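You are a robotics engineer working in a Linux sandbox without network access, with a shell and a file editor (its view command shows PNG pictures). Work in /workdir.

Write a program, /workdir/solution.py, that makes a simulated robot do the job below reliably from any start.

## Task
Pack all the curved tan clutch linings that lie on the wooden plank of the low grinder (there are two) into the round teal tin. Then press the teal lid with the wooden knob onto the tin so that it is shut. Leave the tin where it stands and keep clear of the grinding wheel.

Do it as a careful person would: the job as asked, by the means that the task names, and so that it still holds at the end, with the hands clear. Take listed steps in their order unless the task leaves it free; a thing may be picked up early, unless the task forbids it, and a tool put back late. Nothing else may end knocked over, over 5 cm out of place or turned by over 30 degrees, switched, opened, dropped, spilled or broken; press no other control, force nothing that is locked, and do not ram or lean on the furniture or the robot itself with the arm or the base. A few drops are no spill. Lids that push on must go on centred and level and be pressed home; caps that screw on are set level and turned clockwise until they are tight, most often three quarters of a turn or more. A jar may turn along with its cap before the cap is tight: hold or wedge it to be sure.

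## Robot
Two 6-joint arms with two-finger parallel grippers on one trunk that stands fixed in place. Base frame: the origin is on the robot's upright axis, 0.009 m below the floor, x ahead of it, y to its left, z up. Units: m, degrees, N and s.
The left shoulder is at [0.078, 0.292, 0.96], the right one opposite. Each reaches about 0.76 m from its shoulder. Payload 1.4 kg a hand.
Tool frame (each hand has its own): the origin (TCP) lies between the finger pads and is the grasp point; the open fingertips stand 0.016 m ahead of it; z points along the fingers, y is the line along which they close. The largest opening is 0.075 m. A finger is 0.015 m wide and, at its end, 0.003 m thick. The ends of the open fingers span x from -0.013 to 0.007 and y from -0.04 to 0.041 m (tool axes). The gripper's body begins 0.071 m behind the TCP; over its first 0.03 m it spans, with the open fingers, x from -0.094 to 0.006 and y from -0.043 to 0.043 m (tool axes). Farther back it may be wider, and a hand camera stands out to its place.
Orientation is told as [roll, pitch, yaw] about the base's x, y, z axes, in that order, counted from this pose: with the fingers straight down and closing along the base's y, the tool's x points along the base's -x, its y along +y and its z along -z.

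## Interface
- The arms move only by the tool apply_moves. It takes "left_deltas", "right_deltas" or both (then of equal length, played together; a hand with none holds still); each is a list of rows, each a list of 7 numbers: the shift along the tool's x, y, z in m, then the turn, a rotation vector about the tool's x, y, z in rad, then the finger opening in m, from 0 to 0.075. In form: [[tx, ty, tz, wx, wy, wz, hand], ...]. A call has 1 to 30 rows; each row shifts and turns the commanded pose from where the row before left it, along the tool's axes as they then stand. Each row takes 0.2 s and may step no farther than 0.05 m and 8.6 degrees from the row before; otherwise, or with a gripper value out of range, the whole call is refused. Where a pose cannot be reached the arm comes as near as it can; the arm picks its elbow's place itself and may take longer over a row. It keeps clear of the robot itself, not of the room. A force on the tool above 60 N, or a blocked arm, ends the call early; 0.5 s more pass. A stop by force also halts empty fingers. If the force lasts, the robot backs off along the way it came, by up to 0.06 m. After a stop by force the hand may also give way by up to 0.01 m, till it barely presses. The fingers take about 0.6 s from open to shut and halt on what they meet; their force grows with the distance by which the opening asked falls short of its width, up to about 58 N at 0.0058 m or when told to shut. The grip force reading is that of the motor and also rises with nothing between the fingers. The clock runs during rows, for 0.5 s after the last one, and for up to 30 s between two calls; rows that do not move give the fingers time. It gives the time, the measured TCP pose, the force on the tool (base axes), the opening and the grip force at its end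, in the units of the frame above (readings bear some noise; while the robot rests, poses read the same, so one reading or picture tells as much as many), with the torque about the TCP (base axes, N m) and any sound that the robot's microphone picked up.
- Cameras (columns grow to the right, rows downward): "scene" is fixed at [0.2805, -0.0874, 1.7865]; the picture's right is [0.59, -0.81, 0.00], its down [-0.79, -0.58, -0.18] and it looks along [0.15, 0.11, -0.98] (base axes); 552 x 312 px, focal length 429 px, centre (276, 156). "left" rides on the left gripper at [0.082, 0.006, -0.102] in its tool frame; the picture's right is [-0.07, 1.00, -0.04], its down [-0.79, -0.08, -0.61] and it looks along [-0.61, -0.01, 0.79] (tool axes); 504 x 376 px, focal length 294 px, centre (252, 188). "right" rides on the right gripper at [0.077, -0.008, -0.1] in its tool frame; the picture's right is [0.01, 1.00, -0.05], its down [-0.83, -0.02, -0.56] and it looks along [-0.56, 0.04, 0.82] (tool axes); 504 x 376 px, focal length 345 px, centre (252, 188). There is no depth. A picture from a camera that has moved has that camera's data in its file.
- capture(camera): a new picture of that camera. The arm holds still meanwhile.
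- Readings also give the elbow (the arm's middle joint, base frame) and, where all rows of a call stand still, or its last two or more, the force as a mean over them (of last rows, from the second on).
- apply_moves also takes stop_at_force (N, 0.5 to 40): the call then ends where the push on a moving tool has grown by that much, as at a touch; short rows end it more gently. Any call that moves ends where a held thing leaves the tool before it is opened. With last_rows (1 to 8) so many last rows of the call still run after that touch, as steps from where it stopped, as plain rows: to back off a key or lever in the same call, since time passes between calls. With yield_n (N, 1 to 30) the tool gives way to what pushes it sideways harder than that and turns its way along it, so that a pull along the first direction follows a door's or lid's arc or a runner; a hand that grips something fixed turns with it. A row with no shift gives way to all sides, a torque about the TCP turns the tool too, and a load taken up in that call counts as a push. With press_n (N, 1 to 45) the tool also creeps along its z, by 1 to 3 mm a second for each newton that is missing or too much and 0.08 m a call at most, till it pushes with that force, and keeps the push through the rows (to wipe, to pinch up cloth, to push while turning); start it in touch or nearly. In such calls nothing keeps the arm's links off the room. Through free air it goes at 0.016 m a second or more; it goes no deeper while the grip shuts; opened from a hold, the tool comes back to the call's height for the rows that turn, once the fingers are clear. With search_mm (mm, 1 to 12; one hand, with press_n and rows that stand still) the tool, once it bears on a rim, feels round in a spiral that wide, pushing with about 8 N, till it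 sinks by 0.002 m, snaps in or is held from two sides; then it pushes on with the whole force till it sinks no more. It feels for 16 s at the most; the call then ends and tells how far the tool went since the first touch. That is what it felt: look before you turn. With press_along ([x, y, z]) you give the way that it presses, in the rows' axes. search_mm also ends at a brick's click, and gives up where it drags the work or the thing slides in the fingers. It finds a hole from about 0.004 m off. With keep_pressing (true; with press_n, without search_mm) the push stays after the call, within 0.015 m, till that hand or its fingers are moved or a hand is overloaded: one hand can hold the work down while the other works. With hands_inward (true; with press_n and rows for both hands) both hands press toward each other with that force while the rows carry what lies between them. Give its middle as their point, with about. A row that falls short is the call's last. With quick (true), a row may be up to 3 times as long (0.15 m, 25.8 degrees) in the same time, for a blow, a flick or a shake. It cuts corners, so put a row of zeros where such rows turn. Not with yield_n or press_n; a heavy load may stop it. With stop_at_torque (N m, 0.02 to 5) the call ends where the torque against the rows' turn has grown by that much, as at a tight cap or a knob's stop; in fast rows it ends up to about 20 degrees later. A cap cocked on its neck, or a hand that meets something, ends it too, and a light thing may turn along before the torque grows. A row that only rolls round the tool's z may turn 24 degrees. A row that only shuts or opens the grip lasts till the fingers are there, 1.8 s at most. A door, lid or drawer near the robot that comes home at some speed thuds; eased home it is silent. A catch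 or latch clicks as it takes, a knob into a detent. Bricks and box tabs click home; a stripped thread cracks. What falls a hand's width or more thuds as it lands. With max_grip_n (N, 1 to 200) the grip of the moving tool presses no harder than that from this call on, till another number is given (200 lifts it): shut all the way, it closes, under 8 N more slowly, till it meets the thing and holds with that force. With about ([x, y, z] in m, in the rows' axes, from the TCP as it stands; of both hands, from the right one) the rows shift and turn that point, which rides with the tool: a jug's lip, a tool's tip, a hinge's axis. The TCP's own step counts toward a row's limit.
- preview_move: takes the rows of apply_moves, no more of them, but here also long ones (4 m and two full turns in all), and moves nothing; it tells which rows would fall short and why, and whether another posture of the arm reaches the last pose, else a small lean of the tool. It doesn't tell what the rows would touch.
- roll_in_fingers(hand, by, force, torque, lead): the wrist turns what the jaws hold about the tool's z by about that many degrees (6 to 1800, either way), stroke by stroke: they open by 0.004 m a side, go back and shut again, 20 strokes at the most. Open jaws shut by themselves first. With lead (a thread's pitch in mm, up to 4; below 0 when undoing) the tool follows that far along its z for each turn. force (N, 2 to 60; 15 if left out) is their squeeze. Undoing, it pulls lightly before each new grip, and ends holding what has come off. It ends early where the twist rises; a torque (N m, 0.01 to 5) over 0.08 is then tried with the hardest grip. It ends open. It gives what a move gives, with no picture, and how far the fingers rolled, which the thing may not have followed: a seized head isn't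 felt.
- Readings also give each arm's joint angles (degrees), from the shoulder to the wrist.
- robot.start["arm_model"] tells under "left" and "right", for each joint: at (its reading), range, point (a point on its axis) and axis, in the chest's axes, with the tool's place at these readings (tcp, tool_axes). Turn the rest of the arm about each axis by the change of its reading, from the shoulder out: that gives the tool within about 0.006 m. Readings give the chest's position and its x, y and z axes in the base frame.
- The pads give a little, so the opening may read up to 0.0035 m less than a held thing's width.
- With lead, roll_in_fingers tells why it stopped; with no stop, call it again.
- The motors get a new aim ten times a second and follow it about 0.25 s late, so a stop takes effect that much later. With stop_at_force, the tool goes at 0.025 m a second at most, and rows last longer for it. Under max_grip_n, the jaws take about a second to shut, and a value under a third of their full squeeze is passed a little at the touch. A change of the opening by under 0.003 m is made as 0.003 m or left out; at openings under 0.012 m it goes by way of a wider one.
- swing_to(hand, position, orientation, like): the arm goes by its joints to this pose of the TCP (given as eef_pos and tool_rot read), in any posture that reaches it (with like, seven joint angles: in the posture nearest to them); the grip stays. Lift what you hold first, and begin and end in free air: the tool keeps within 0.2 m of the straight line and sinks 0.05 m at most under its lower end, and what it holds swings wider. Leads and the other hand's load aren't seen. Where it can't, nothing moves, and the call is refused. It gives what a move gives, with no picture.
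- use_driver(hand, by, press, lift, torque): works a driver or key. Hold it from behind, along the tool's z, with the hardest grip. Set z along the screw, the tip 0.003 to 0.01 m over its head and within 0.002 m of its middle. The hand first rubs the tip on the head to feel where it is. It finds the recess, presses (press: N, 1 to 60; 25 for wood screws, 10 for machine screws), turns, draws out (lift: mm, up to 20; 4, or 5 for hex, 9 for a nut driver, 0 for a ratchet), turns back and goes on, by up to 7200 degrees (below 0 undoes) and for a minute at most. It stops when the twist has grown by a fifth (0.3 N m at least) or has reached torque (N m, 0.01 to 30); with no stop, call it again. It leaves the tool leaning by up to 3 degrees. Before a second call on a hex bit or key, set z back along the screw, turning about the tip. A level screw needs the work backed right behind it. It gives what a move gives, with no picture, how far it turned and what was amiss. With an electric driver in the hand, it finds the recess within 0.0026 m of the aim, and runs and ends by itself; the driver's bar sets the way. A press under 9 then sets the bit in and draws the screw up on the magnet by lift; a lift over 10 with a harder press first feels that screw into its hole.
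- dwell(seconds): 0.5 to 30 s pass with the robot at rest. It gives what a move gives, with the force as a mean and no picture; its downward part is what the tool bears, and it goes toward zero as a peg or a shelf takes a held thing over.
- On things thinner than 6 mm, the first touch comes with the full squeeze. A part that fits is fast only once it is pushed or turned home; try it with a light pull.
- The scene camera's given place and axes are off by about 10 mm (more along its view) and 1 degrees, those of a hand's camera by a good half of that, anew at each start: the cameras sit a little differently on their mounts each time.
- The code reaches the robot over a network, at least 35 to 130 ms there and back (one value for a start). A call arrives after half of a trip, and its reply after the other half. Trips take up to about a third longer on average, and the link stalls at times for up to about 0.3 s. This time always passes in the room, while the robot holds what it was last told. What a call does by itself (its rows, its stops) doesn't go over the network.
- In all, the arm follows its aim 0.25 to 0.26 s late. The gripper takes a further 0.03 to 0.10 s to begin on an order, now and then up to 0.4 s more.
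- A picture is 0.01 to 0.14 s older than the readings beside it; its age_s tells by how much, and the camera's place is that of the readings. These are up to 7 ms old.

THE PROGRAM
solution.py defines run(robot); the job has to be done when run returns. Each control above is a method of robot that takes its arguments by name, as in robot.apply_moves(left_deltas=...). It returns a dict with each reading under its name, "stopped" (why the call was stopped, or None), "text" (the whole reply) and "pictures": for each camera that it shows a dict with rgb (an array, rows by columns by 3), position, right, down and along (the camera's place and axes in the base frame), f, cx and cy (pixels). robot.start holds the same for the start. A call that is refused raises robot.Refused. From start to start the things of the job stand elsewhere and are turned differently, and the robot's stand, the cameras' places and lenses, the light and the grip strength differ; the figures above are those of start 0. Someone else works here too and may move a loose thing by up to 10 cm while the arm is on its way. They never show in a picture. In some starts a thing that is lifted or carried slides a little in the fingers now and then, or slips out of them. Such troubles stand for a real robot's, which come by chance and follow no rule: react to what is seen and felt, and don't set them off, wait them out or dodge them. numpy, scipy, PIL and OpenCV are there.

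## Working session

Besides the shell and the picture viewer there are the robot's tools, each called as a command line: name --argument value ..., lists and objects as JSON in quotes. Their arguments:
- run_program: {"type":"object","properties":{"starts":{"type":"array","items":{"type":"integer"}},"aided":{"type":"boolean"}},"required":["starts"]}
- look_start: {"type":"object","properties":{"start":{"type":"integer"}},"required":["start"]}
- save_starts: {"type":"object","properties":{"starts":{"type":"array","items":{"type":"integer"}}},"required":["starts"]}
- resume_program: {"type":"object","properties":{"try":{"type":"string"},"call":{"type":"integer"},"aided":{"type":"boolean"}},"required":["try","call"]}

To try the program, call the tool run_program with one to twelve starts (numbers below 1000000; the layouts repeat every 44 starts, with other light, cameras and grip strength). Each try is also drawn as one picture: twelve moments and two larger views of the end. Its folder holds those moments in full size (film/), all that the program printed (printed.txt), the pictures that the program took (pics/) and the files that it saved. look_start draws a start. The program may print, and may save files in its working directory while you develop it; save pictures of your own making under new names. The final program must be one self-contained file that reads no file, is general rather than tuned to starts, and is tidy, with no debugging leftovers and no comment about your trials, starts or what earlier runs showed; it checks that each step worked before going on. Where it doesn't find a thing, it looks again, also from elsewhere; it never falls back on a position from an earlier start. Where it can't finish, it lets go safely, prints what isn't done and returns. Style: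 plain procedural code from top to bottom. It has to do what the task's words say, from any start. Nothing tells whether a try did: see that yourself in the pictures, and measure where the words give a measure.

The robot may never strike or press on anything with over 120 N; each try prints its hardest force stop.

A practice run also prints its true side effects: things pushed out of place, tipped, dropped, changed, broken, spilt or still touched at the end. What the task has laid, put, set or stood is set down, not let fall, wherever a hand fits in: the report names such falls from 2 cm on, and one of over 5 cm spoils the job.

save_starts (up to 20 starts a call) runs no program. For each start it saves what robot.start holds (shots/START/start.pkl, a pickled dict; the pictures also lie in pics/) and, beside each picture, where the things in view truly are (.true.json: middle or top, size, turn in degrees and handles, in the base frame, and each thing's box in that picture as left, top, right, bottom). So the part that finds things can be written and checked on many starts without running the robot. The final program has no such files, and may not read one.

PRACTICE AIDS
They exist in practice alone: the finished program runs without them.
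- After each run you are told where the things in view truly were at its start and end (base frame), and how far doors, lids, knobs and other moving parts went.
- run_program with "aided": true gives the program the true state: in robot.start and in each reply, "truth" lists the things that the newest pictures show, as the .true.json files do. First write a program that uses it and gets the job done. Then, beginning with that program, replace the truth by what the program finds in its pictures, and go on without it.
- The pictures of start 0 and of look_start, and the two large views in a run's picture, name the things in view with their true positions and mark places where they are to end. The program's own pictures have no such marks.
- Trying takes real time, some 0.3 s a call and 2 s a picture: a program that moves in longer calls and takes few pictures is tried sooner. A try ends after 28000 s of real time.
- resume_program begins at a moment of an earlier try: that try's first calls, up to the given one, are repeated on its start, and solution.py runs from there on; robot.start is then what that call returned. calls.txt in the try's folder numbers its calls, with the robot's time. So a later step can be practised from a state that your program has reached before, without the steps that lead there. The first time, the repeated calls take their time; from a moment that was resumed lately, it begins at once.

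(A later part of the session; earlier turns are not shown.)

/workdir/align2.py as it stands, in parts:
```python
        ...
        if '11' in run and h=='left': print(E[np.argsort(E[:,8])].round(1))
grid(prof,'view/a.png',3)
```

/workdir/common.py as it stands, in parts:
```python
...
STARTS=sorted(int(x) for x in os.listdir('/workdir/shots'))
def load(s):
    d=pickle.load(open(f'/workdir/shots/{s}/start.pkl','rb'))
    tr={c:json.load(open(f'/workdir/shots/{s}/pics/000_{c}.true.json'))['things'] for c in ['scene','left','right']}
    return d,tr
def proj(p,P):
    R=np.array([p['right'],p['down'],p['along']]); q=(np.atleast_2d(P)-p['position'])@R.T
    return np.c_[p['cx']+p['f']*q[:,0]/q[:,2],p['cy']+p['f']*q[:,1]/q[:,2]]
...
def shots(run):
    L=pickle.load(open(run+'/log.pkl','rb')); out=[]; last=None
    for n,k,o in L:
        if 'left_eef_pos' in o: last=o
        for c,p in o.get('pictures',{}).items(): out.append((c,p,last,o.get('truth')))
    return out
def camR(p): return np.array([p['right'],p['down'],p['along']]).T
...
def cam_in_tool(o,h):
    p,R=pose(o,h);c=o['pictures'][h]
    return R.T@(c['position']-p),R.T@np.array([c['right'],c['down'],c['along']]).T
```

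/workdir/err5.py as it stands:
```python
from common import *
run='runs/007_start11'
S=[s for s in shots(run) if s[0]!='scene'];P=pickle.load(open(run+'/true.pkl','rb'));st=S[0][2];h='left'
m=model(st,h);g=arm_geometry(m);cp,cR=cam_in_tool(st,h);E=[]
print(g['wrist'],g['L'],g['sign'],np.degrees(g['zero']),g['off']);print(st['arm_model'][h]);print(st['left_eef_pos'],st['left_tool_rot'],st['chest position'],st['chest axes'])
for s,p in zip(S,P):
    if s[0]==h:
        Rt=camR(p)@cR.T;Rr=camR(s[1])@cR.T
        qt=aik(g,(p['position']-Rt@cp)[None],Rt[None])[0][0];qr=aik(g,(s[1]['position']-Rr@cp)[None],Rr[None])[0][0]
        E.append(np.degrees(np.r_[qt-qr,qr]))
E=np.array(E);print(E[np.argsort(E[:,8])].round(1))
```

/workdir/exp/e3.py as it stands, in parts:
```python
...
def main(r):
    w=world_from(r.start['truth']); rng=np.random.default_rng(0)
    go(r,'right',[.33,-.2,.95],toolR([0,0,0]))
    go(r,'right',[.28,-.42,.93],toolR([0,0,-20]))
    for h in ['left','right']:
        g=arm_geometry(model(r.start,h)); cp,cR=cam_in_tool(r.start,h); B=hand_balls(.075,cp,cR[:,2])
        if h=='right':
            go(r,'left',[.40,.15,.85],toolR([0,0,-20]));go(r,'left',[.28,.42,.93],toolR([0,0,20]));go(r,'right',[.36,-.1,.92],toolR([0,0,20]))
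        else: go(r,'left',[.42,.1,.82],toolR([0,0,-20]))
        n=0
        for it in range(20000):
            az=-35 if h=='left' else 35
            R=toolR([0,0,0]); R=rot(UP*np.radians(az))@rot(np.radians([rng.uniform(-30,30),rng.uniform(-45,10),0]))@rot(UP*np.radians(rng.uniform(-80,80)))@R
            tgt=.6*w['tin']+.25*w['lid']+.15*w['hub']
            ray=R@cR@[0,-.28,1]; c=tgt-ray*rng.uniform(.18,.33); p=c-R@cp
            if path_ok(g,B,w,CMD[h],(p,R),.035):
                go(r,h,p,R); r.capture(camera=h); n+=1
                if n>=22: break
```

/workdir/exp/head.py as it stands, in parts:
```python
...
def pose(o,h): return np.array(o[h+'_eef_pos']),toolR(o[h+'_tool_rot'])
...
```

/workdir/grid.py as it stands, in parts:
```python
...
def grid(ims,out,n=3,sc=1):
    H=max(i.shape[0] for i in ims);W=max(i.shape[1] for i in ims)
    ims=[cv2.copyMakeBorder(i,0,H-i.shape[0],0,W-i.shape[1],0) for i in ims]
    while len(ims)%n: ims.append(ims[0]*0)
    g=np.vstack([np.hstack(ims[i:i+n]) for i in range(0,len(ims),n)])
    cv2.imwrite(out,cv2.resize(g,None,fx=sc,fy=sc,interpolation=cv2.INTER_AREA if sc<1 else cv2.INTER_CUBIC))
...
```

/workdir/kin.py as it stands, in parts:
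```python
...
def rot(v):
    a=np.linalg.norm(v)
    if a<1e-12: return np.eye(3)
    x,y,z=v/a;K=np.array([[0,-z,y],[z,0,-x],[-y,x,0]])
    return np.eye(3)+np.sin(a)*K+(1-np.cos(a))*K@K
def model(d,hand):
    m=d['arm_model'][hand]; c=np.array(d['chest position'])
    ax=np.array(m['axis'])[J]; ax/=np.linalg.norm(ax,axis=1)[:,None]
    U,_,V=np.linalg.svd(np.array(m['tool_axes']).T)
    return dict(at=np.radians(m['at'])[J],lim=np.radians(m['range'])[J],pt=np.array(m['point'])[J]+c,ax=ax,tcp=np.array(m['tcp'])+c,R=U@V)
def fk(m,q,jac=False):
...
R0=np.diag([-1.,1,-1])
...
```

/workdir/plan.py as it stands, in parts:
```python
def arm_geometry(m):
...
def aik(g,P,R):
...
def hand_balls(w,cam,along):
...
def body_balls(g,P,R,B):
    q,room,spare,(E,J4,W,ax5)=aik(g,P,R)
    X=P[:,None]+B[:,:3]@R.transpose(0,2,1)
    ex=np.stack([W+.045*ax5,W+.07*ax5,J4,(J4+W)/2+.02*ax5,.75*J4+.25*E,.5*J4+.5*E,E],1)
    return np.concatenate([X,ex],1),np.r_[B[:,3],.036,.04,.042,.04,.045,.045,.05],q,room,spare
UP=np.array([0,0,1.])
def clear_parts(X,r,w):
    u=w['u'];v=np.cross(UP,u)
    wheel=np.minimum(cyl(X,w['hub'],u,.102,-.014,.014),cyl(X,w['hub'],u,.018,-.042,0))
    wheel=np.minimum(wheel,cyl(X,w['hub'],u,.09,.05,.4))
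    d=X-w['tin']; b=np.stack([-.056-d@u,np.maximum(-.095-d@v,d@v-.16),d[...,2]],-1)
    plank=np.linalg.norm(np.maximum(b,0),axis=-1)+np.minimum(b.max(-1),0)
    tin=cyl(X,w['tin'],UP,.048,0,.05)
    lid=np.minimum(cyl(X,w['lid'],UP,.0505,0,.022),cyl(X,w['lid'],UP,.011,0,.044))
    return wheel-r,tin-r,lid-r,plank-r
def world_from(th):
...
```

```bash
cd /workdir; cat >> err5.py <<'E'
from scipy.optimize import least_squares
I=[i for i,s in enumerate(S) if s[0]==h];Q=np.radians(E[:,6:])
def res(x):
    return np.r_[np.ravel([Rot.from_matrix(camR(P[i])@(fk(m,q+np.r_[x[0],0,0,x[1:4]])[1]@rot(x[4:7])@cR).T).as_rotvec() for q,i in zip(Q,I)])/.002,x[4:]/.01]
x=least_squares(res,np.zeros(7)).x;print(np.degrees(x))
out=[]
for q,i,e in zip(Q,I,np.degrees(res(x)[:-3].reshape(-1,3)*.002)):
    p,R=fk(m,q+np.r_[x[0],0,0,x[1:4]]);out.append(np.r_[i,1e3*(P[i]['position']-p-R@cp),e,1e3*p,1e3*P[i]['position']])
out=np.array(out);print(out[np.argsort(out[:,1])].round(1))
E
python3 err5.py | tail -24
```

```text
[-0.834   8.6395 -0.9347  0.3372 -0.1351  0.1358 -0.    ]
[[  7.    2.   -5.  -11.   -0.   -0.   -0.9 511.1 116.2 754.2 514.9 211.7 826.6]
 [ 15.    4.4   1.   -9.2  -0.1   0.3  -0.5 471.7  24.1 686.1 420.5  80.2 781.5]
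 [  2.    6.7   2.1  -9.5  -0.1   0.3  -0.4 464.6  19.8 684.4 409.1  72.8 777.9]
 [ 22.    9.3   1.3  -9.6  -0.1   0.2  -0.4 488.5  58.8 704.9 478.7 141.6 795.6]
 [ 11.    9.6  -1.9  -9.5   0.1  -0.   -0.4 458.9 108.9 743.2 413.5 191.8 816.5]
 [ 13.    9.9  -6.6  -7.7   0.1   0.1  -0.5 469.6  28.8 705.6 407.9   0.6 805. ]
 [ 14.   10.2  -2.3  -7.4   0.2   0.1  -0.3 464.9  90.3 675.1 391.8 163.8 733.7]
 [  3.   13.5  -2.6  -6.1   0.2  -0.1  -0.2 455.1 103.8 666.2 373.9 171.9 715.6]
 [  5.   14.7   1.1  -9.1   0.1   0.1  -0.2 457.7  37.7 656.5 369.7  79.2 717.2]
 [ 16.   17.6   1.2 -10.4   0.1  -0.   -0.1 421.8 104.2 725.6 366.3 177.3 796.1]
 [  1.   20.   -4.3 -11.1  -0.1  -0.6   0.2 363.1 196.7 854.1 317.  189.7 955.6]
 [  9.   20.4   3.8 -11.2  -0.1   0.1   0.2 415.8  30.1 716.8 340.   65.2 788.3]
 [ 19.   21.3  -2.2  -7.4   0.1  -0.    0.  413.2  60.2 697.6 337.   64.6 776.8]
 [  6.   24.9   5.2  -9.3  -0.   -0.1   0.2 467.6 102.6 656.1 481.6 218.  716. ]
 [  8.   25.6   2.6  -8.6   0.   -0.1   0.5 382.4 100.7 669.6 302.1 157.9 714.4]
 [ 10.   26.    0.1  -9.8   0.1  -0.    0.2 384.4  52.1 698.7 303.6  56.9 764. ]
 [ 23.   27.8   0.5  -7.4  -0.    0.1   0.4 425.1  30.9 654.3 350.7   5.1 723.9]
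 [ 21.   28.2   6.1 -10.6  -0.1   0.1   0.1 381.2  88.  674.5 318.7 165.5 725.1]
 [ 12.   28.5   4.   -9.1  -0.    0.1   0.3 415.8  28.8 630.4 318.   39.1 654.2]
 [  4.   28.6  -0.2 -11.3  -0.1   0.1   0.4 403.9  -7.4 729.5 347.1 -58.2 803.1]
 [ 18.   29.6   7.6 -11.5  -0.1  -0.    0.5 403.2  42.8 748.7 358.8  97.3 834.1]
 [ 17.   29.9   8.4 -10.3  -0.2   0.    0.4 414.5  74.6 709.5 378.  157.1 783.8]
 [ 20.   31.9  10.4  -9.6  -0.2   0.    0.5 437.4  56.8 689.3 419.  140.3 775.5]]
```

```bash
cd /workdir; cat >> err5.py <<'E'
print('----')
Y=out[:,1:7];Rs=np.array([fk(m,q)[1] for q in Q])
for nm,F in [('tcp',out[:,7:10]),('cam',out[:,10:13]),('z',Rs[:,:,2]),('R',Rs.reshape(-1,9)),('q',np.degrees(Q)),('q123',np.degrees(Q[:,:3])),('W',out[:,7:10]+Rs@[-44,0,-166])]:
    A=np.c_[F-F.mean(0),np.ones(len(F))];c=np.linalg.lstsq(A,Y,rcond=None)[0];print(nm,(Y-A@c).std(0).round(2))
    if nm in('tcp','q','z'):print(c.T)
E
python3 err5.py | sed -n '/----/,$p'
```

```text
----
tcp [5.31 3.73 1.08 0.11 0.07 0.2 ]
[[-0.1992 -0.0176 -0.0555 19.1607]
 [-0.0416 -0.0127 -0.0302  1.3065]
 [ 0.0067  0.0104 -0.0217 -9.4195]
 [ 0.0007  0.0009 -0.0008 -0.011 ]
 [ 0.0015 -0.0027 -0.0008  0.0331]
 [-0.0083 -0.0009 -0.0014  0.    ]]
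cam [7.34 4.   1.22 0.11 0.1  0.28]
z [6.48 2.42 0.9  0.06 0.15 0.29]
[[ 42.9348  -8.2116 -17.1054  19.1607]
 [ 14.6776   7.1311   5.6162   1.3065]
 [ -1.7791  -2.5345   8.8692  -9.4195]
 [ -0.1039  -0.4439  -0.2107  -0.011 ]
 [  0.7446  -0.1569  -0.996    0.0331]
 [  1.3242  -0.0368  -0.1112   0.    ]]
R [5.42 1.36 0.56 0.04 0.12 0.23]
q [2.53 0.94 0.55 0.05 0.05 0.15]
[[ 0.4504 -0.0597  0.4146  0.0957 -0.011  -0.0077 19.1607]
 [ 0.3748  0.4981  0.5313  0.2577 -0.0471 -0.0488  1.3065]
 [-0.0848  0.4156  0.2875  0.1441  0.0044  0.0104 -9.4195]
 [ 0.0055  0.0021  0.0007  0.0007 -0.0086  0.0007 -0.011 ]
 [ 0.024  -0.0059 -0.0137 -0.0083 -0.0103  0.0008  0.0331]
 [ 0.0129  0.0475  0.0599  0.0312  0.0029  0.0008  0.    ]]
q123 [2.56 2.27 0.67 0.07 0.08 0.16]
W [3.34 2.28 0.65 0.06 0.07 0.16]
```

```bash
cd /workdir; sed -i "s/cyl(X,w\['hub'\],u,.102,-.014,.014),cyl(X,w\['hub'\],u,.018,-.042,0))/cyl(X,w['hub'],u,.1,-.013,.013),np.minimum(cyl(X,w['hub'],u,.018,-.04,0),np.minimum(cyl(X,w['hub'],u,.01,-.048,0),cyl(X,w['hub'],u,.04,-.02,0))))/" plan.py; cat > feas.py <<'E'
from common import *
import itertools,sys
def cands(c,yaw,S,PS,PH,TH):
    G=np.array(list(itertools.product(S,[0,180],PS,PH,TH)),float)
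    R=Rot.from_euler('ZXY',np.c_[np.degrees(yaw)+G[:,1]+G[:,2],G[:,3],-G[:,4]],degrees=True).as_matrix()@R0
    tip=c+G[:,:1]*[np.cos(yaw),np.sin(yaw),0]
    return G,tip,R
for s in STARTS:
    d,tr=load(s);w=world_from(tr['scene']);out=f'{s:2d}'
    for c,yaw in sorted(w['lin'],key=lambda l:-l[0]@w['u'])[:int(sys.argv[1])]:
        e=c-w['tin'];out+=f" ({e@w['u']*1e3:.0f},{e@np.cross(UP,w['u'])*1e3:.0f},{(np.degrees(yaw-np.arctan2(w['u'][1],w['u'][0]))+90)%180-90:.0f})"
        for h in['left','right']:
            g=arm_geometry(model(d,h));cp,cR=cam_in_tool(d,h);B=hand_balls(.036,cp,cR[:,2])
            G,tip,R=cands(c,yaw,[-.012,0,.012],[-30,-15,0,15,30],[-30,-20,-10,0,10,20,30],range(-20,65,5))
            P=tip+(UP*(.003+.01*np.abs(R[:,2:,1])))-R@[0,0,.016]
            q,room,spare,_=aik(g,P,R);k=(room>.08)&(spare>.004);G,P,R=G[k],P[k],R[k]
            X,r,*_=body_balls(g,P,R,B);cl=clear_parts(X,r,w);far=np.r_[B[:,2]<-.02,[True]*7]
            m=np.array([cl[0].min(1),cl[1].min(1),cl[2].min(1),cl[3][:,far].min(1)]).min(0)
            out+=f' |{h[0]}'
            for k in[(abs(G[:,2])<=15)&(abs(G[:,3])<=10),(abs(G[:,2])<=30)&(abs(G[:,3])<=20),m>-1]:
                if k.any(): i=np.argmax(np.where(k,m,-1));out+=f' {m[i]*1e3:3.0f}'+'[%d,%d,%d]'%tuple(G[i,2:])
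                else: out+=' none'
    print(out,flush=True)
E
time python3 feas.py 1
```

```text
 0 (86,-3,52) |l  -1[15,0,60]  -1[15,0,60]  -1[15,0,60] |r  -1[15,0,60]  -0[30,0,60]  -0[30,0,60]
 1 (96,-54,48) |l  18[15,-10,55]  19[30,20,-20]  19[30,20,-20] |r  18[15,-10,55]  19[30,-20,45]  19[30,-20,45]
 2 (88,-47,68) |l  20[0,-10,50]  20[0,-10,50]  22[30,30,-5] |r  20[0,-10,50]  20[0,-10,50]  20[0,-10,50]
 3 (102,-48,17) |l  10[15,10,60]  15[30,0,60]  15[30,0,60] |r  10[15,10,60]  15[30,0,60]  15[30,0,60]
 4 (93,-70,-11) |l   7[15,10,45]  14[15,20,45]  18[0,30,40] |r  11[15,10,40]  21[-30,-20,10]  26[-15,-30,10]
 5 (81,-46,38) |l  14[15,0,60]  14[15,0,60]  14[15,0,60] |r  15[15,10,60]  18[30,0,60]  18[30,0,60]
 6 (92,-32,80) |l  15[-15,-10,55]  15[-15,-10,55]  17[15,30,-15] |r  15[-15,-10,55]  15[-15,-10,55]  15[-15,-10,55]
 7 (70,-60,-88) |l  18[-15,-10,55]  21[-30,-10,50]  26[15,30,0] |r  23[-15,-10,45]  25[15,-20,40]  26[30,-30,25]
 8 (84,-44,20) |l   5[15,10,45]  15[30,10,60]  15[30,10,60] |r   5[15,10,45]  15[30,10,60]  15[30,10,60]
 9 (92,-33,-31) |l  -7[15,10,50]   3[30,20,45]   7[30,30,45] |r -21[-15,-10,30]   4[-30,-20,30]   9[-15,-30,30]
10 (96,-63,-25) |l  -0[15,10,50]  12[15,20,40]  16[15,30,40] |r   4[15,10,40]  16[-15,-20,10]  24[0,-30,10]
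11 (98,-50,4) |l   4[15,10,45]  12[30,20,60]  13[0,30,45] |r   4[15,10,45]  12[30,20,60]  17[-30,-30,10]
12 (101,-44,27) |l  12[15,0,60]  15[30,-10,60]  15[30,-10,60] |r  12[15,0,60]  15[30,-10,60]  15[30,-10,60]
13 (90,-24,-80) |l   6[-15,-10,60]  15[-30,-10,60]  15[-30,-10,60] |r   6[-15,-10,60]  15[-30,-10,60]  15[-30,-10,60]
14 (90,-50,61) |l  20[0,-10,50]  21[30,20,-20]  21[30,30,-10] |r  20[0,-10,50]  20[0,-10,50]  20[0,-10,50]
15 (97,-43,50) |l  18[15,-10,55]  18[30,20,-20]  18[30,20,-20] |r  18[15,-10,55]  18[15,-10,55]  18[15,-10,55]
16 (91,-44,43) |l  16[15,0,60]  18[30,-10,55]  18[30,-10,55] |r  16[15,0,60]  18[30,-10,55]  18[30,-10,55]
17 (86,-62,-24) |l   0[15,10,50]  12[15,20,45]  17[15,30,35] |r   6[15,10,45]  18[-15,-20,15]  24[-15,-30,20]
18 (98,-52,-28) |l none   1[30,20,50]   7[30,30,50] |r   1[15,10,40]  10[-15,-20,15]  15[-15,-30,20]
19 (96,-33,18) |l   1[15,10,50]   7[30,10,60]   9[-15,30,40] |r   1[15,10,50]   7[30,10,60]   9[-15,30,40]
20 (98,-36,-49) |l none  -9[30,20,50]   1[15,30,30] |r -12[-15,-10,25]   1[-15,-20,25]   7[-30,-30,50]
21 (91,-4,85) |l none  -9[-30,-10,55]  -9[-30,-10,55] |r   5[0,-10,60]   5[0,-10,60]   5[15,-30,60]
22 (101,-40,-39) |l none  -7[30,20,50]   2[0,30,30] |r  -7[-15,-10,10]   2[30,20,45]   9[0,-30,10]
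23 (87,-34,15) |l  -2[15,10,50]   6[30,10,60]  10[-30,30,30] |r  -1[15,10,50]   6[30,10,60]  10[-30,30,30]
24 (88,-40,-72) |l none  17[-30,-20,50]  18[-15,30,-10] |r   4[-15,-10,55]  17[-30,-20,50]  17[-30,-20,50]
25 (105,51,-60) |l none none none |r -15[-15,-10,20]   2[-30,-20,25]   2[-30,-20,25]
26 (81,-53,-79) |l none  22[-15,20,-20]  26[0,30,0] |r  16[-15,-10,55]  20[-30,-10,50]  21[30,-30,20]
27 (83,-10,-68) |l -14[15,10,40]   8[-30,-10,60]   8[-30,-10,60] |r  -3[-15,-10,60]  10[-30,-10,60]  10[-30,-10,60]
28 (87,-39,68) |l  18[-15,0,60]  18[15,20,-20]  20[30,30,-10] |r  18[15,-10,55]  18[15,-10,55]  18[15,-10,55]
29 (111,-65,34) |l  17[0,-10,55]  21[0,20,60]  21[0,20,60] |r  17[0,-10,55]  21[0,20,60]  21[0,20,60]
30 (85,-47,32) |l  15[15,10,60]  18[30,0,60]  18[30,0,60] |r  15[15,10,60]  18[30,0,60]  18[30,0,60]
31 (83,-56,-11) |l  -1[15,10,50]   5[30,20,50]  16[15,30,45] |r   8[15,10,45]  20[-30,-20,20]  23[-30,-30,25]
32 (71,-31,68) |l  10[-15,10,55]  10[-15,10,55]  11[30,30,-15] |r  12[15,0,60]  14[30,-10,60]  14[30,-10,60]
33 (105,-54,-20) |l   0[15,10,45]   5[30,20,45]   9[30,30,45] |r   2[15,10,45]  10[15,20,45]  18[-15,-30,10]
34 (76,-21,60) |l   1[0,0,60]   4[-15,20,55]   4[-15,20,55] |r   7[15,0,60]   8[30,-10,60]   8[30,-10,60]
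35 (94,-56,-21) |l   2[15,10,40]   8[30,20,45]  15[30,30,45] |r   6[15,10,45]  12[-30,-20,20]  23[-15,-30,15]
36 (79,-12,61) |l   5[0,10,60]   5[0,10,60]   5[0,10,60] |r   5[0,10,60]   5[30,-10,60]   5[30,-10,60]
37 (92,-44,71) |l  18[0,-10,55]  18[0,-10,55]  21[30,30,-10] |r  18[0,-10,55]  18[0,-10,55]  18[0,-10,55]
39 (90,-55,-23) |l   0[15,10,35]  12[30,20,45]  15[30,30,40] |r   5[15,10,45]  12[-30,-20,20]  21[-15,-30,20]
40 (87,-28,46) |l  11[15,0,60]  11[15,0,60]  11[15,0,60] |r  11[15,0,60]  11[15,0,60]  11[15,0,60]
41 (77,-39,81) |l  18[-15,0,60]  18[-15,0,60]  21[30,30,-5] |r  18[0,-10,55]  18[0,-10,55]  18[0,-10,55]
42 (79,-54,12) |l   6[15,10,50]  17[30,10,55]  17[30,10,55] |r   6[15,10,50]  17[30,10,55]  17[30,10,55]
43 (99,-50,22) |l  13[15,10,60]  15[30,-10,60]  15[30,-10,60] |r  13[15,10,60]  15[30,-10,60]  15[30,-10,60]
real	0m4.772s
user	0m4.675s
sys	0m0.228s
```

```bash
cd /workdir; cat > top.py <<'E'
from common import *; from grid import grid
ims=[]
for run in ['runs/007_start11','runs/007_start25']:
    S=[s for s in shots(run) if s[0]!='scene'];P=pickle.load(open(run+'/true.pkl','rb'));w=world_from(S[0][3]);u=w['u'];v=np.cross(UP,u)
    a,b=np.meshgrid(np.arange(-.1,.25,.0005),np.arange(.2,-.15,-.0005));X=(w['tin']+a[...,None]*u+b[...,None]*v).reshape(-1,3);A=[]
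    for p in P:
        q=proj(p,X).reshape(a.shape+(2,)).astype('f4');im=cv2.remap(p['rgb'][...,::-1],q,None,1).astype('f4')
        ok=(q[...,0]>0)&(q[...,0]<503)&(q[...,1]>0)&(q[...,1]<150+abs(abs(q[...,0]-252)-90)*.8)
        for t in np.linspace(.01,.7,40):
            Y=(X+t*(p['position']-X)).reshape(a.shape+(3,))[::5,::5];c=clear_parts(Y,0,w);ok&=np.kron(np.min(c[:3],0)>0,np.ones((5,5),bool))
        im[~ok]=np.nan;A.append(im)
    im=np.nan_to_num(np.nanmedian(A,0)).astype('u1')
    for k in range(0,700,100):
        im[k,::4]=255;im[::4,k]=255;cv2.putText(im,str(round(a[0,k]*1e3)),(k,690),0,.5,(0,255,255));cv2.putText(im,str(round(b[k,0]*1e3)),(0,k),0,.5,(0,255,255))
    ims.append(im)
grid(ims,'view/a.png',2)
E
python3 top.py 2>/dev/null; python3 - <<'E'
import cv2,numpy as np
a=cv2.imread('runs/006_start0/pics/037_left.png')[0:220,60:460]
b=cv2.imread('runs/006_start0/pics/030_left.png')[0:220,0:400]
cv2.imwrite('view/b.png',cv2.resize(np.hstack([a,b]),None,fx=2,fy=2,interpolation=cv2.INTER_CUBIC))
E
```

```text
(no output)
```

View /workdir/view/a.png

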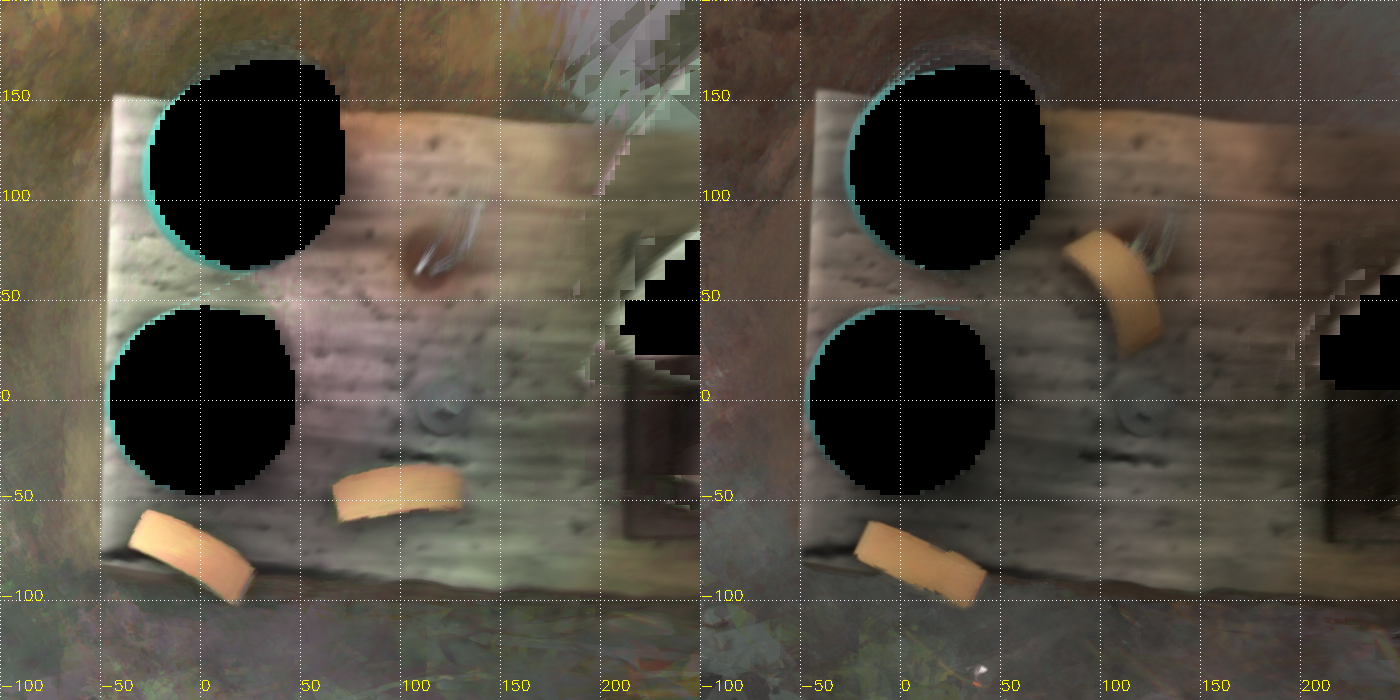

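View /workdir/view/b.png

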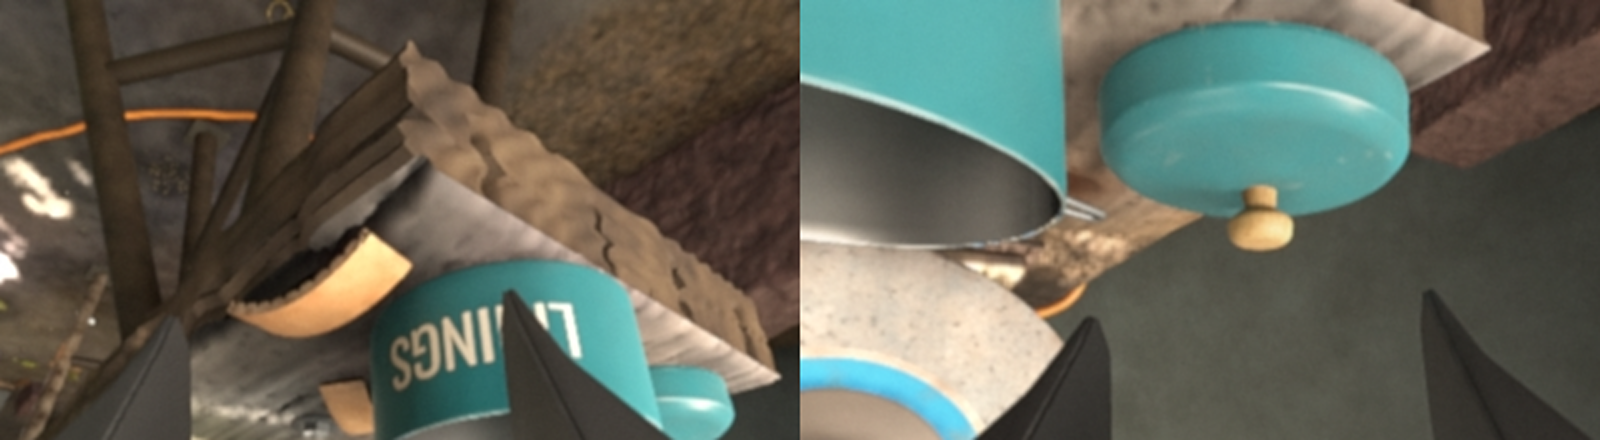

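```bash
cd /workdir; python3 - <<'E'
from common import *; from grid import grid
ims=[]
for s in STARTS:
    d,tr=load(s);w=world_from(tr['scene']);u=w['u'];v=np.cross(UP,u)
    a,b=np.meshgrid(np.arange(-.08,.17,.0016),np.arange(.19,-.13,-.0016));X=(w['tin']+a[...,None]*u+b[...,None]*v).reshape(-1,3)
    p=d['pictures']['scene'];q=proj(p,X).reshape(a.shape+(2,)).astype('f4');im=cv2.remap(p['rgb'][...,::-1],q,None,2);cv2.putText(im,str(s),(0,15),0,.5,(0,255,255));ims.append(im)
grid(ims,'view/a.png',9)
E
```

```text
(no output)
```

View /workdir/view/a.png

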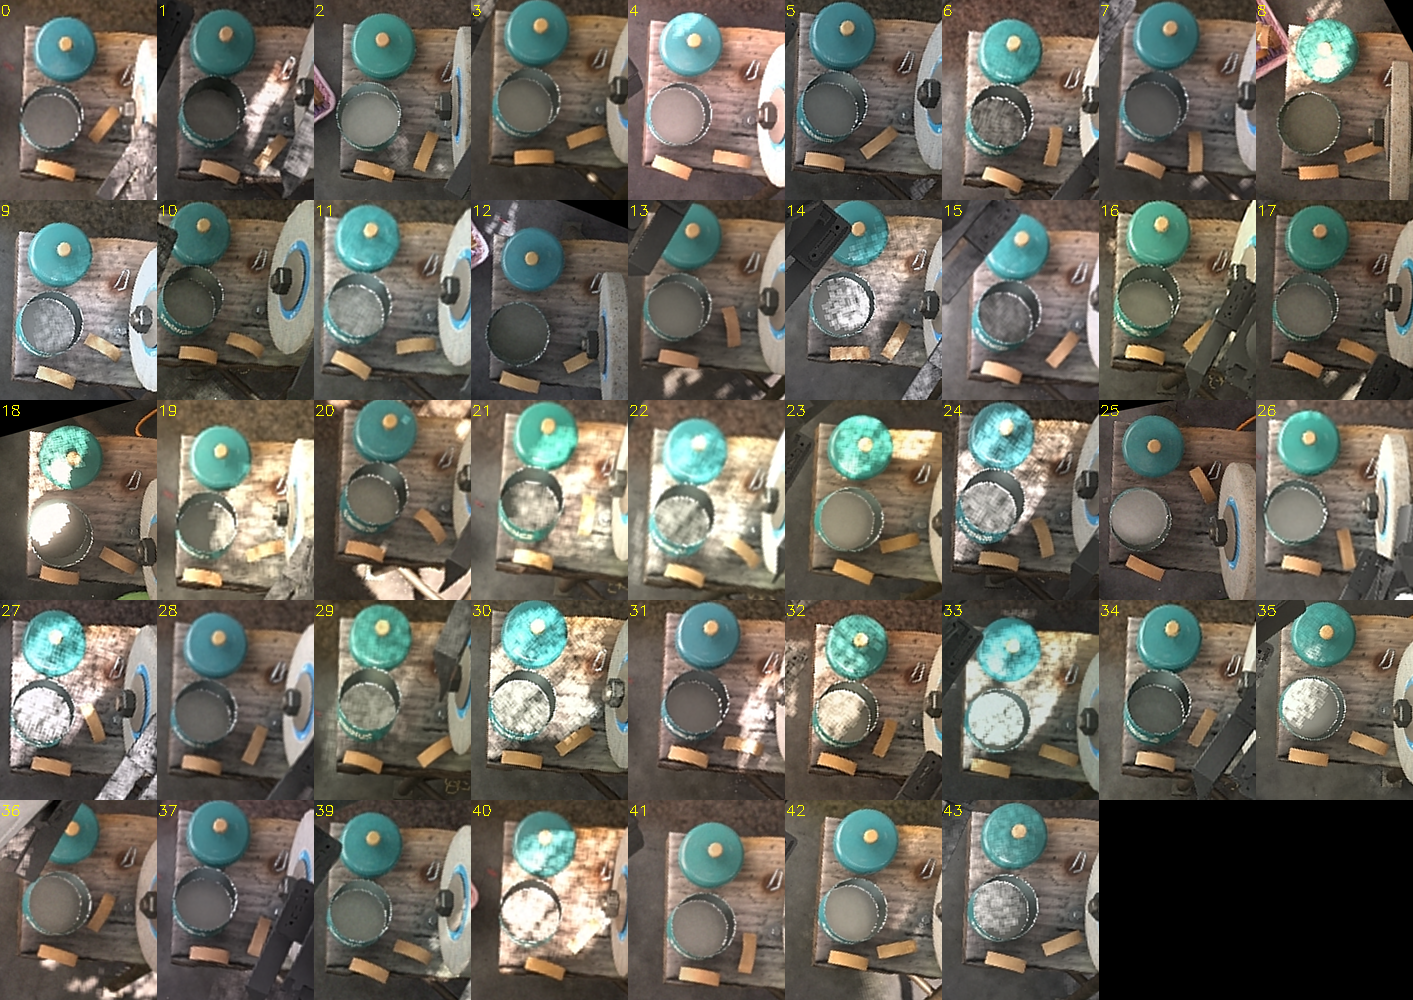

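```bash
cd /workdir; cat > fr.py <<'E'
from common import *
import glob
for run in sorted(glob.glob('runs/007*')):
    L=pickle.load(open(run+'/log.pkl','rb'));st=L[0][2]
    for h in['left','right']:
        g=arm_geometry(model(st,h));p,R=pose(st,h);E=[];D=[]
        for n,k,o in L:
            if h+'_deltas' in k:
                qs=[]
                for row in k[h+'_deltas']:
                    p=p+R@row[:3];R=R@rot(np.array(row[3:6]));qs.append(aik(g,p[None],R[None])[0][0])
                if len(qs)>3:
                    E.append(np.degrees(qs[-1])-np.array(o[h+'_joint angles'])[J]);D.append(np.degrees(qs[-1]-qs[-3]))
        E=np.array(E);D=np.array(D)
        print(run[-3:],h[0],' '.join(f"[+{E[D[:,j]>.8,j].mean():.2f}~{E[D[:,j]>.8,j].std():.2f} {E[D[:,j]<-.8,j].mean():.2f}~{E[D[:,j]<-.8,j].std():.2f}]" for j in range(6)))
E
python3 fr.py; sed -i 's/if n>=22/if n>=10/; s/rng.uniform(.18,.33)/rng.uniform(.16,.33)/; s/default_rng(0)/default_rng(int(1e4*w["tin"][0]))/' exp/e3.py; cat kin.py plan.py exp/head.py exp/e3.py > solution.py
```

```text
t11 l [+0.24~0.10 -0.04~0.24] [+0.58~0.39 -0.82~0.47] [+0.54~0.22 -0.74~0.62] [+0.58~0.39 -0.21~0.25] [+0.32~0.18 -0.41~0.16] [+0.29~0.18 -0.28~0.23]
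t11 r [+0.24~0.23 -0.10~0.16] [+0.69~0.28 -0.87~0.18] [+0.40~0.25 -0.38~0.28] [+0.24~0.30 -0.41~0.42] [+0.56~0.17 -0.26~0.20] [+0.38~0.13 -0.33~0.16]
t25 l [+0.21~0.16 -0.25~0.13] [+0.80~0.32 -0.70~0.29] [+0.33~0.31 -0.86~0.42] [+0.62~0.23 -0.43~0.27] [+0.26~0.20 -0.44~0.18] [+0.15~0.12 -0.54~0.15]
t25 r [+0.25~0.13 -0.19~0.12] [+0.66~0.31 -0.97~0.44] [+0.60~0.50 -0.33~0.55] [+0.07~0.43 -0.70~0.40] [+0.46~0.14 -0.21~0.20] [+0.36~0.16 -0.31~0.13]
rt3 l [+0.17~0.11 -0.12~0.09] [+0.90~0.14 -0.41~0.48] [+0.03~0.21 -0.88~0.30] [+0.49~0.24 -0.27~0.30] [+0.36~0.17 -0.38~0.14] [+0.19~0.13 -0.36~0.19]
rt3 r [+0.18~0.10 -0.09~0.09] [+0.65~0.18 -0.80~0.27] [+0.45~0.20 -0.29~0.24] [+0.04~0.23 -0.72~0.36] [+0.60~0.18 -0.21~0.12] [+0.29~0.17 -0.39~0.13]
```

run_program --starts '[40,21,22,31,18,1]' --aided true

```text
start 40: the program ran to its end; ended at 80 s after 46 calls; force stops 0; side effects: none; picture: runs/008_start40/film.png
truly, at the start (base frame, m): clutch lining middle [0.485, -0.041, 0.562], turned -14.0 degrees; packing tin middle [0.466, 0.048, 0.58], turned -91.0 degrees; clutch lining middle [0.408, -0.013, 0.562], turned -78.0 degrees; low grinder wheel middle [0.617, -0.231, 0.68], turned to -0.0 degrees (shut 0.0, open 360.0); low grinder switch middle [0.572, -0.271, 0.593], turned to -12.0 degrees (shut -12.0, open 12.0); lid middle [0.577, 0.086, 0.577], turned -91.0 degrees
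truly, at the end (base frame, m): clutch lining middle [0.485, -0.041, 0.562], turned -14.0 degrees; packing tin middle [0.466, 0.048, 0.58], turned -91.0 degrees; clutch lining middle [0.408, -0.013, 0.562], turned -78.0 degrees; lid middle [0.577, 0.086, 0.577], turned -91.0 degrees; low grinder wheel middle [0.617, -0.231, 0.68], turned to -0.0 degrees (shut 0.0, open 360.0); low grinder switch middle [0.572, -0.271, 0.593], turned to -12.0 degrees (shut -12.0, open 12.0)
truly, parts that move: low grinder wheel turns from 0 (shut) to 360 (open) degrees: -0 at the start, -0 to -0 on the way, -0 at the end; low grinder switch turns from -12 (shut) to 12 (open) degrees: -12 at the start, -12 to -12 on the way, -12 at the end; fan rotor turns from 0 (shut) to 360 (open) degrees: 0 at the start, 0 to 0 on the way, 0 at the end

start 21: the program ran to its end; ended at 65 s after 46 calls; force stops 0; side effects: none; picture: runs/008_start21/film.png
truly, at the start (base frame, m): clutch lining middle [0.58, -0.097, 0.549], turned -154.0 degrees; packing tin middle [0.536, -0.017, 0.567], turned -90.0 degrees; clutch lining middle [0.475, -0.065, 0.549], turned -70.0 degrees; low grinder wheel middle [0.693, -0.292, 0.667], turned to -0.0 degrees (shut 0.0, open 360.0); low grinder switch middle [0.65, -0.333, 0.58], turned to -12.0 degrees (shut -12.0, open 12.0)
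truly, at the end (base frame, m): clutch lining middle [0.58, -0.097, 0.549], turned -154.0 degrees; packing tin middle [0.536, -0.017, 0.567], turned -90.0 degrees; clutch lining middle [0.475, -0.065, 0.549], turned -70.0 degrees; lid middle [0.645, 0.024, 0.564], turned -90.0 degrees; low grinder wheel middle [0.693, -0.292, 0.667], turned to -0.0 degrees (shut 0.0, open 360.0); low grinder switch middle [0.65, -0.333, 0.58], turned to -12.0 degrees (shut -12.0, open 12.0)
truly, parts that move: low grinder wheel turns from 0 (shut) to 360 (open) degrees: -0 at the start, -0 to -0 on the way, -0 at the end; low grinder switch turns from -12 (shut) to 12 (open) degrees: -12 at the start, -12 to -12 on the way, -12 at the end; fan rotor turns from 0 (shut) to 360 (open) degrees: 0 at the start, 0 to 0 on the way, 0 at the end

start 22: the program ran to its end; ended at 67 s after 46 calls; force stops 0; side effects: none; picture: runs/008_start22/film.png
truly, at the start (base frame, m): clutch lining middle [0.552, -0.123, 0.555], turned 81.0 degrees; packing tin middle [0.536, -0.016, 0.573], turned -91.0 degrees; clutch lining middle [0.473, -0.064, 0.555], turned -76.0 degrees; low grinder wheel middle [0.687, -0.294, 0.673], turned to -0.0 degrees (shut 0.0, open 360.0); lid middle [0.646, 0.022, 0.57], turned -91.0 degrees
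truly, at the end (base frame, m): clutch lining middle [0.552, -0.123, 0.555], turned 81.0 degrees; packing tin middle [0.536, -0.016, 0.573], turned -91.0 degrees; clutch lining middle [0.473, -0.064, 0.555], turned -76.0 degrees; lid middle [0.646, 0.022, 0.57], turned -91.0 degrees; low grinder wheel middle [0.687, -0.294, 0.673], turned to -0.0 degrees (shut 0.0, open 360.0); low grinder switch middle [0.643, -0.334, 0.585], turned to -12.0 degrees (shut -12.0, open 12.0)
truly, parts that move: low grinder wheel turns from 0 (shut) to 360 (open) degrees: -0 at the start, -0 to -0 on the way, -0 at the end; fan rotor turns from 0 (shut) to 360 (open) degrees: 0 at the start, 0 to 0 on the way, 0 at the end; low grinder switch turns from -12 (shut) to 12 (open) degrees: -12 at the start, -12 to -12 on the way, -12 at the end

start 31: the program ran to its end; ended at 72 s after 46 calls; force stops 0; side effects: none; picture: runs/008_start31/film.png
truly, at the start (base frame, m): clutch lining middle [0.53, -0.162, 0.566], turned -75.0 degrees; packing tin middle [0.544, -0.063, 0.585], turned -95.0 degrees; clutch lining middle [0.476, -0.092, 0.566], turned -78.0 degrees; low grinder wheel middle [0.674, -0.352, 0.685], turned to -0.0 degrees (shut 0.0, open 360.0); low grinder switch middle [0.626, -0.389, 0.597], turned to -12.0 degrees (shut -12.0, open 12.0); lid middle [0.657, -0.033, 0.582], turned -95.0 degrees
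truly, at the end (base frame, m): clutch lining middle [0.53, -0.162, 0.566], turned -75.0 degrees; packing tin middle [0.544, -0.063, 0.585], turned -95.0 degrees; clutch lining middle [0.476, -0.092, 0.566], turned -78.0 degrees; lid middle [0.657, -0.033, 0.582], turned -95.0 degrees; low grinder wheel middle [0.674, -0.352, 0.685], turned to -0.0 degrees (shut 0.0, open 360.0); low grinder switch middle [0.626, -0.389, 0.597], turned to -12.0 degrees (shut -12.0, open 12.0)
truly, parts that move: low grinder wheel turns from 0 (shut) to 360 (open) degrees: -0 at the start, -0 to -0 on the way, -0 at the end; low grinder switch turns from -12 (shut) to 12 (open) degrees: -12 at the start, -12 to -12 on the way, -12 at the end; fan rotor turns from 0 (shut) to 360 (open) degrees: 0 at the start, 0 to 0 on the way, 0 at the end

start 18: the program ran to its end; ended at 64 s after 46 calls; force stops 0; side effects: none; picture: runs/008_start18/film.png
truly, at the start (base frame, m): clutch lining middle [0.541, -0.161, 0.55], turned -92.0 degrees; packing tin middle [0.545, -0.05, 0.569], turned -95.0 degrees; clutch lining middle [0.479, -0.085, 0.55], turned -75.0 degrees; low grinder wheel middle [0.677, -0.338, 0.669], turned to -0.0 degrees (shut 0.0, open 360.0); lid middle [0.657, -0.019, 0.566], turned -95.0 degrees
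truly, at the end (base frame, m): clutch lining middle [0.541, -0.161, 0.55], turned -92.0 degrees; packing tin middle [0.545, -0.05, 0.569], turned -95.0 degrees; clutch lining middle [0.479, -0.085, 0.55], turned -75.0 degrees; lid middle [0.657, -0.019, 0.566], turned -95.0 degrees; low grinder wheel middle [0.677, -0.338, 0.669], turned to -0.0 degrees (shut 0.0, open 360.0); low grinder switch middle [0.63, -0.375, 0.581], turned to -12.0 degrees (shut -12.0, open 12.0)
truly, parts that move: low grinder wheel turns from 0 (shut) to 360 (open) degrees: -0 at the start, -0 to -0 on the way, -0 at the end; fan rotor turns from 0 (shut) to 360 (open) degrees: 0 at the start, 0 to 0 on the way, 0 at the end; low grinder switch turns from -12 (shut) to 12 (open) degrees: -12 at the start, -12 to -12 on the way, -12 at the end

start 1: the program ran to its end; ended at 67 s after 46 calls; force stops 0; side effects: none; picture: runs/008_start1/film.png
truly, at the start (base frame, m): clutch lining middle [0.512, -0.124, 0.565], turned -15.0 degrees; packing tin middle [0.516, -0.014, 0.583], turned -94.0 degrees; clutch lining middle [0.449, -0.065, 0.565], turned -82.0 degrees; low grinder wheel middle [0.653, -0.3, 0.683], turned to -0.0 degrees (shut 0.0, open 360.0); low grinder switch middle [0.607, -0.338, 0.595], turned to -12.0 degrees (shut -12.0, open 12.0); lid middle [0.628, 0.018, 0.58], turned -94.0 degrees
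truly, at the end (base frame, m): clutch lining middle [0.512, -0.124, 0.565], turned -15.0 degrees; packing tin middle [0.516, -0.014, 0.583], turned -94.0 degrees; clutch lining middle [0.449, -0.065, 0.565], turned -82.0 degrees; lid middle [0.628, 0.018, 0.58], turned -94.0 degrees; low grinder wheel middle [0.653, -0.3, 0.683], turned to -0.0 degrees (shut 0.0, open 360.0); low grinder switch middle [0.607, -0.338, 0.595], turned to -12.0 degrees (shut -12.0, open 12.0)
truly, parts that move: low grinder wheel turns from 0 (shut) to 360 (open) degrees: -0 at the start, -0 to -0 on the way, -0 at the end; low grinder switch turns from -12 (shut) to 12 (open) degrees: -12 at the start, -12 to -12 on the way, -12 at the end; fan rotor turns from 0 (shut) to 360 (open) degrees: 0 at the start, 0 to 0 on the way, 0 at the end
```

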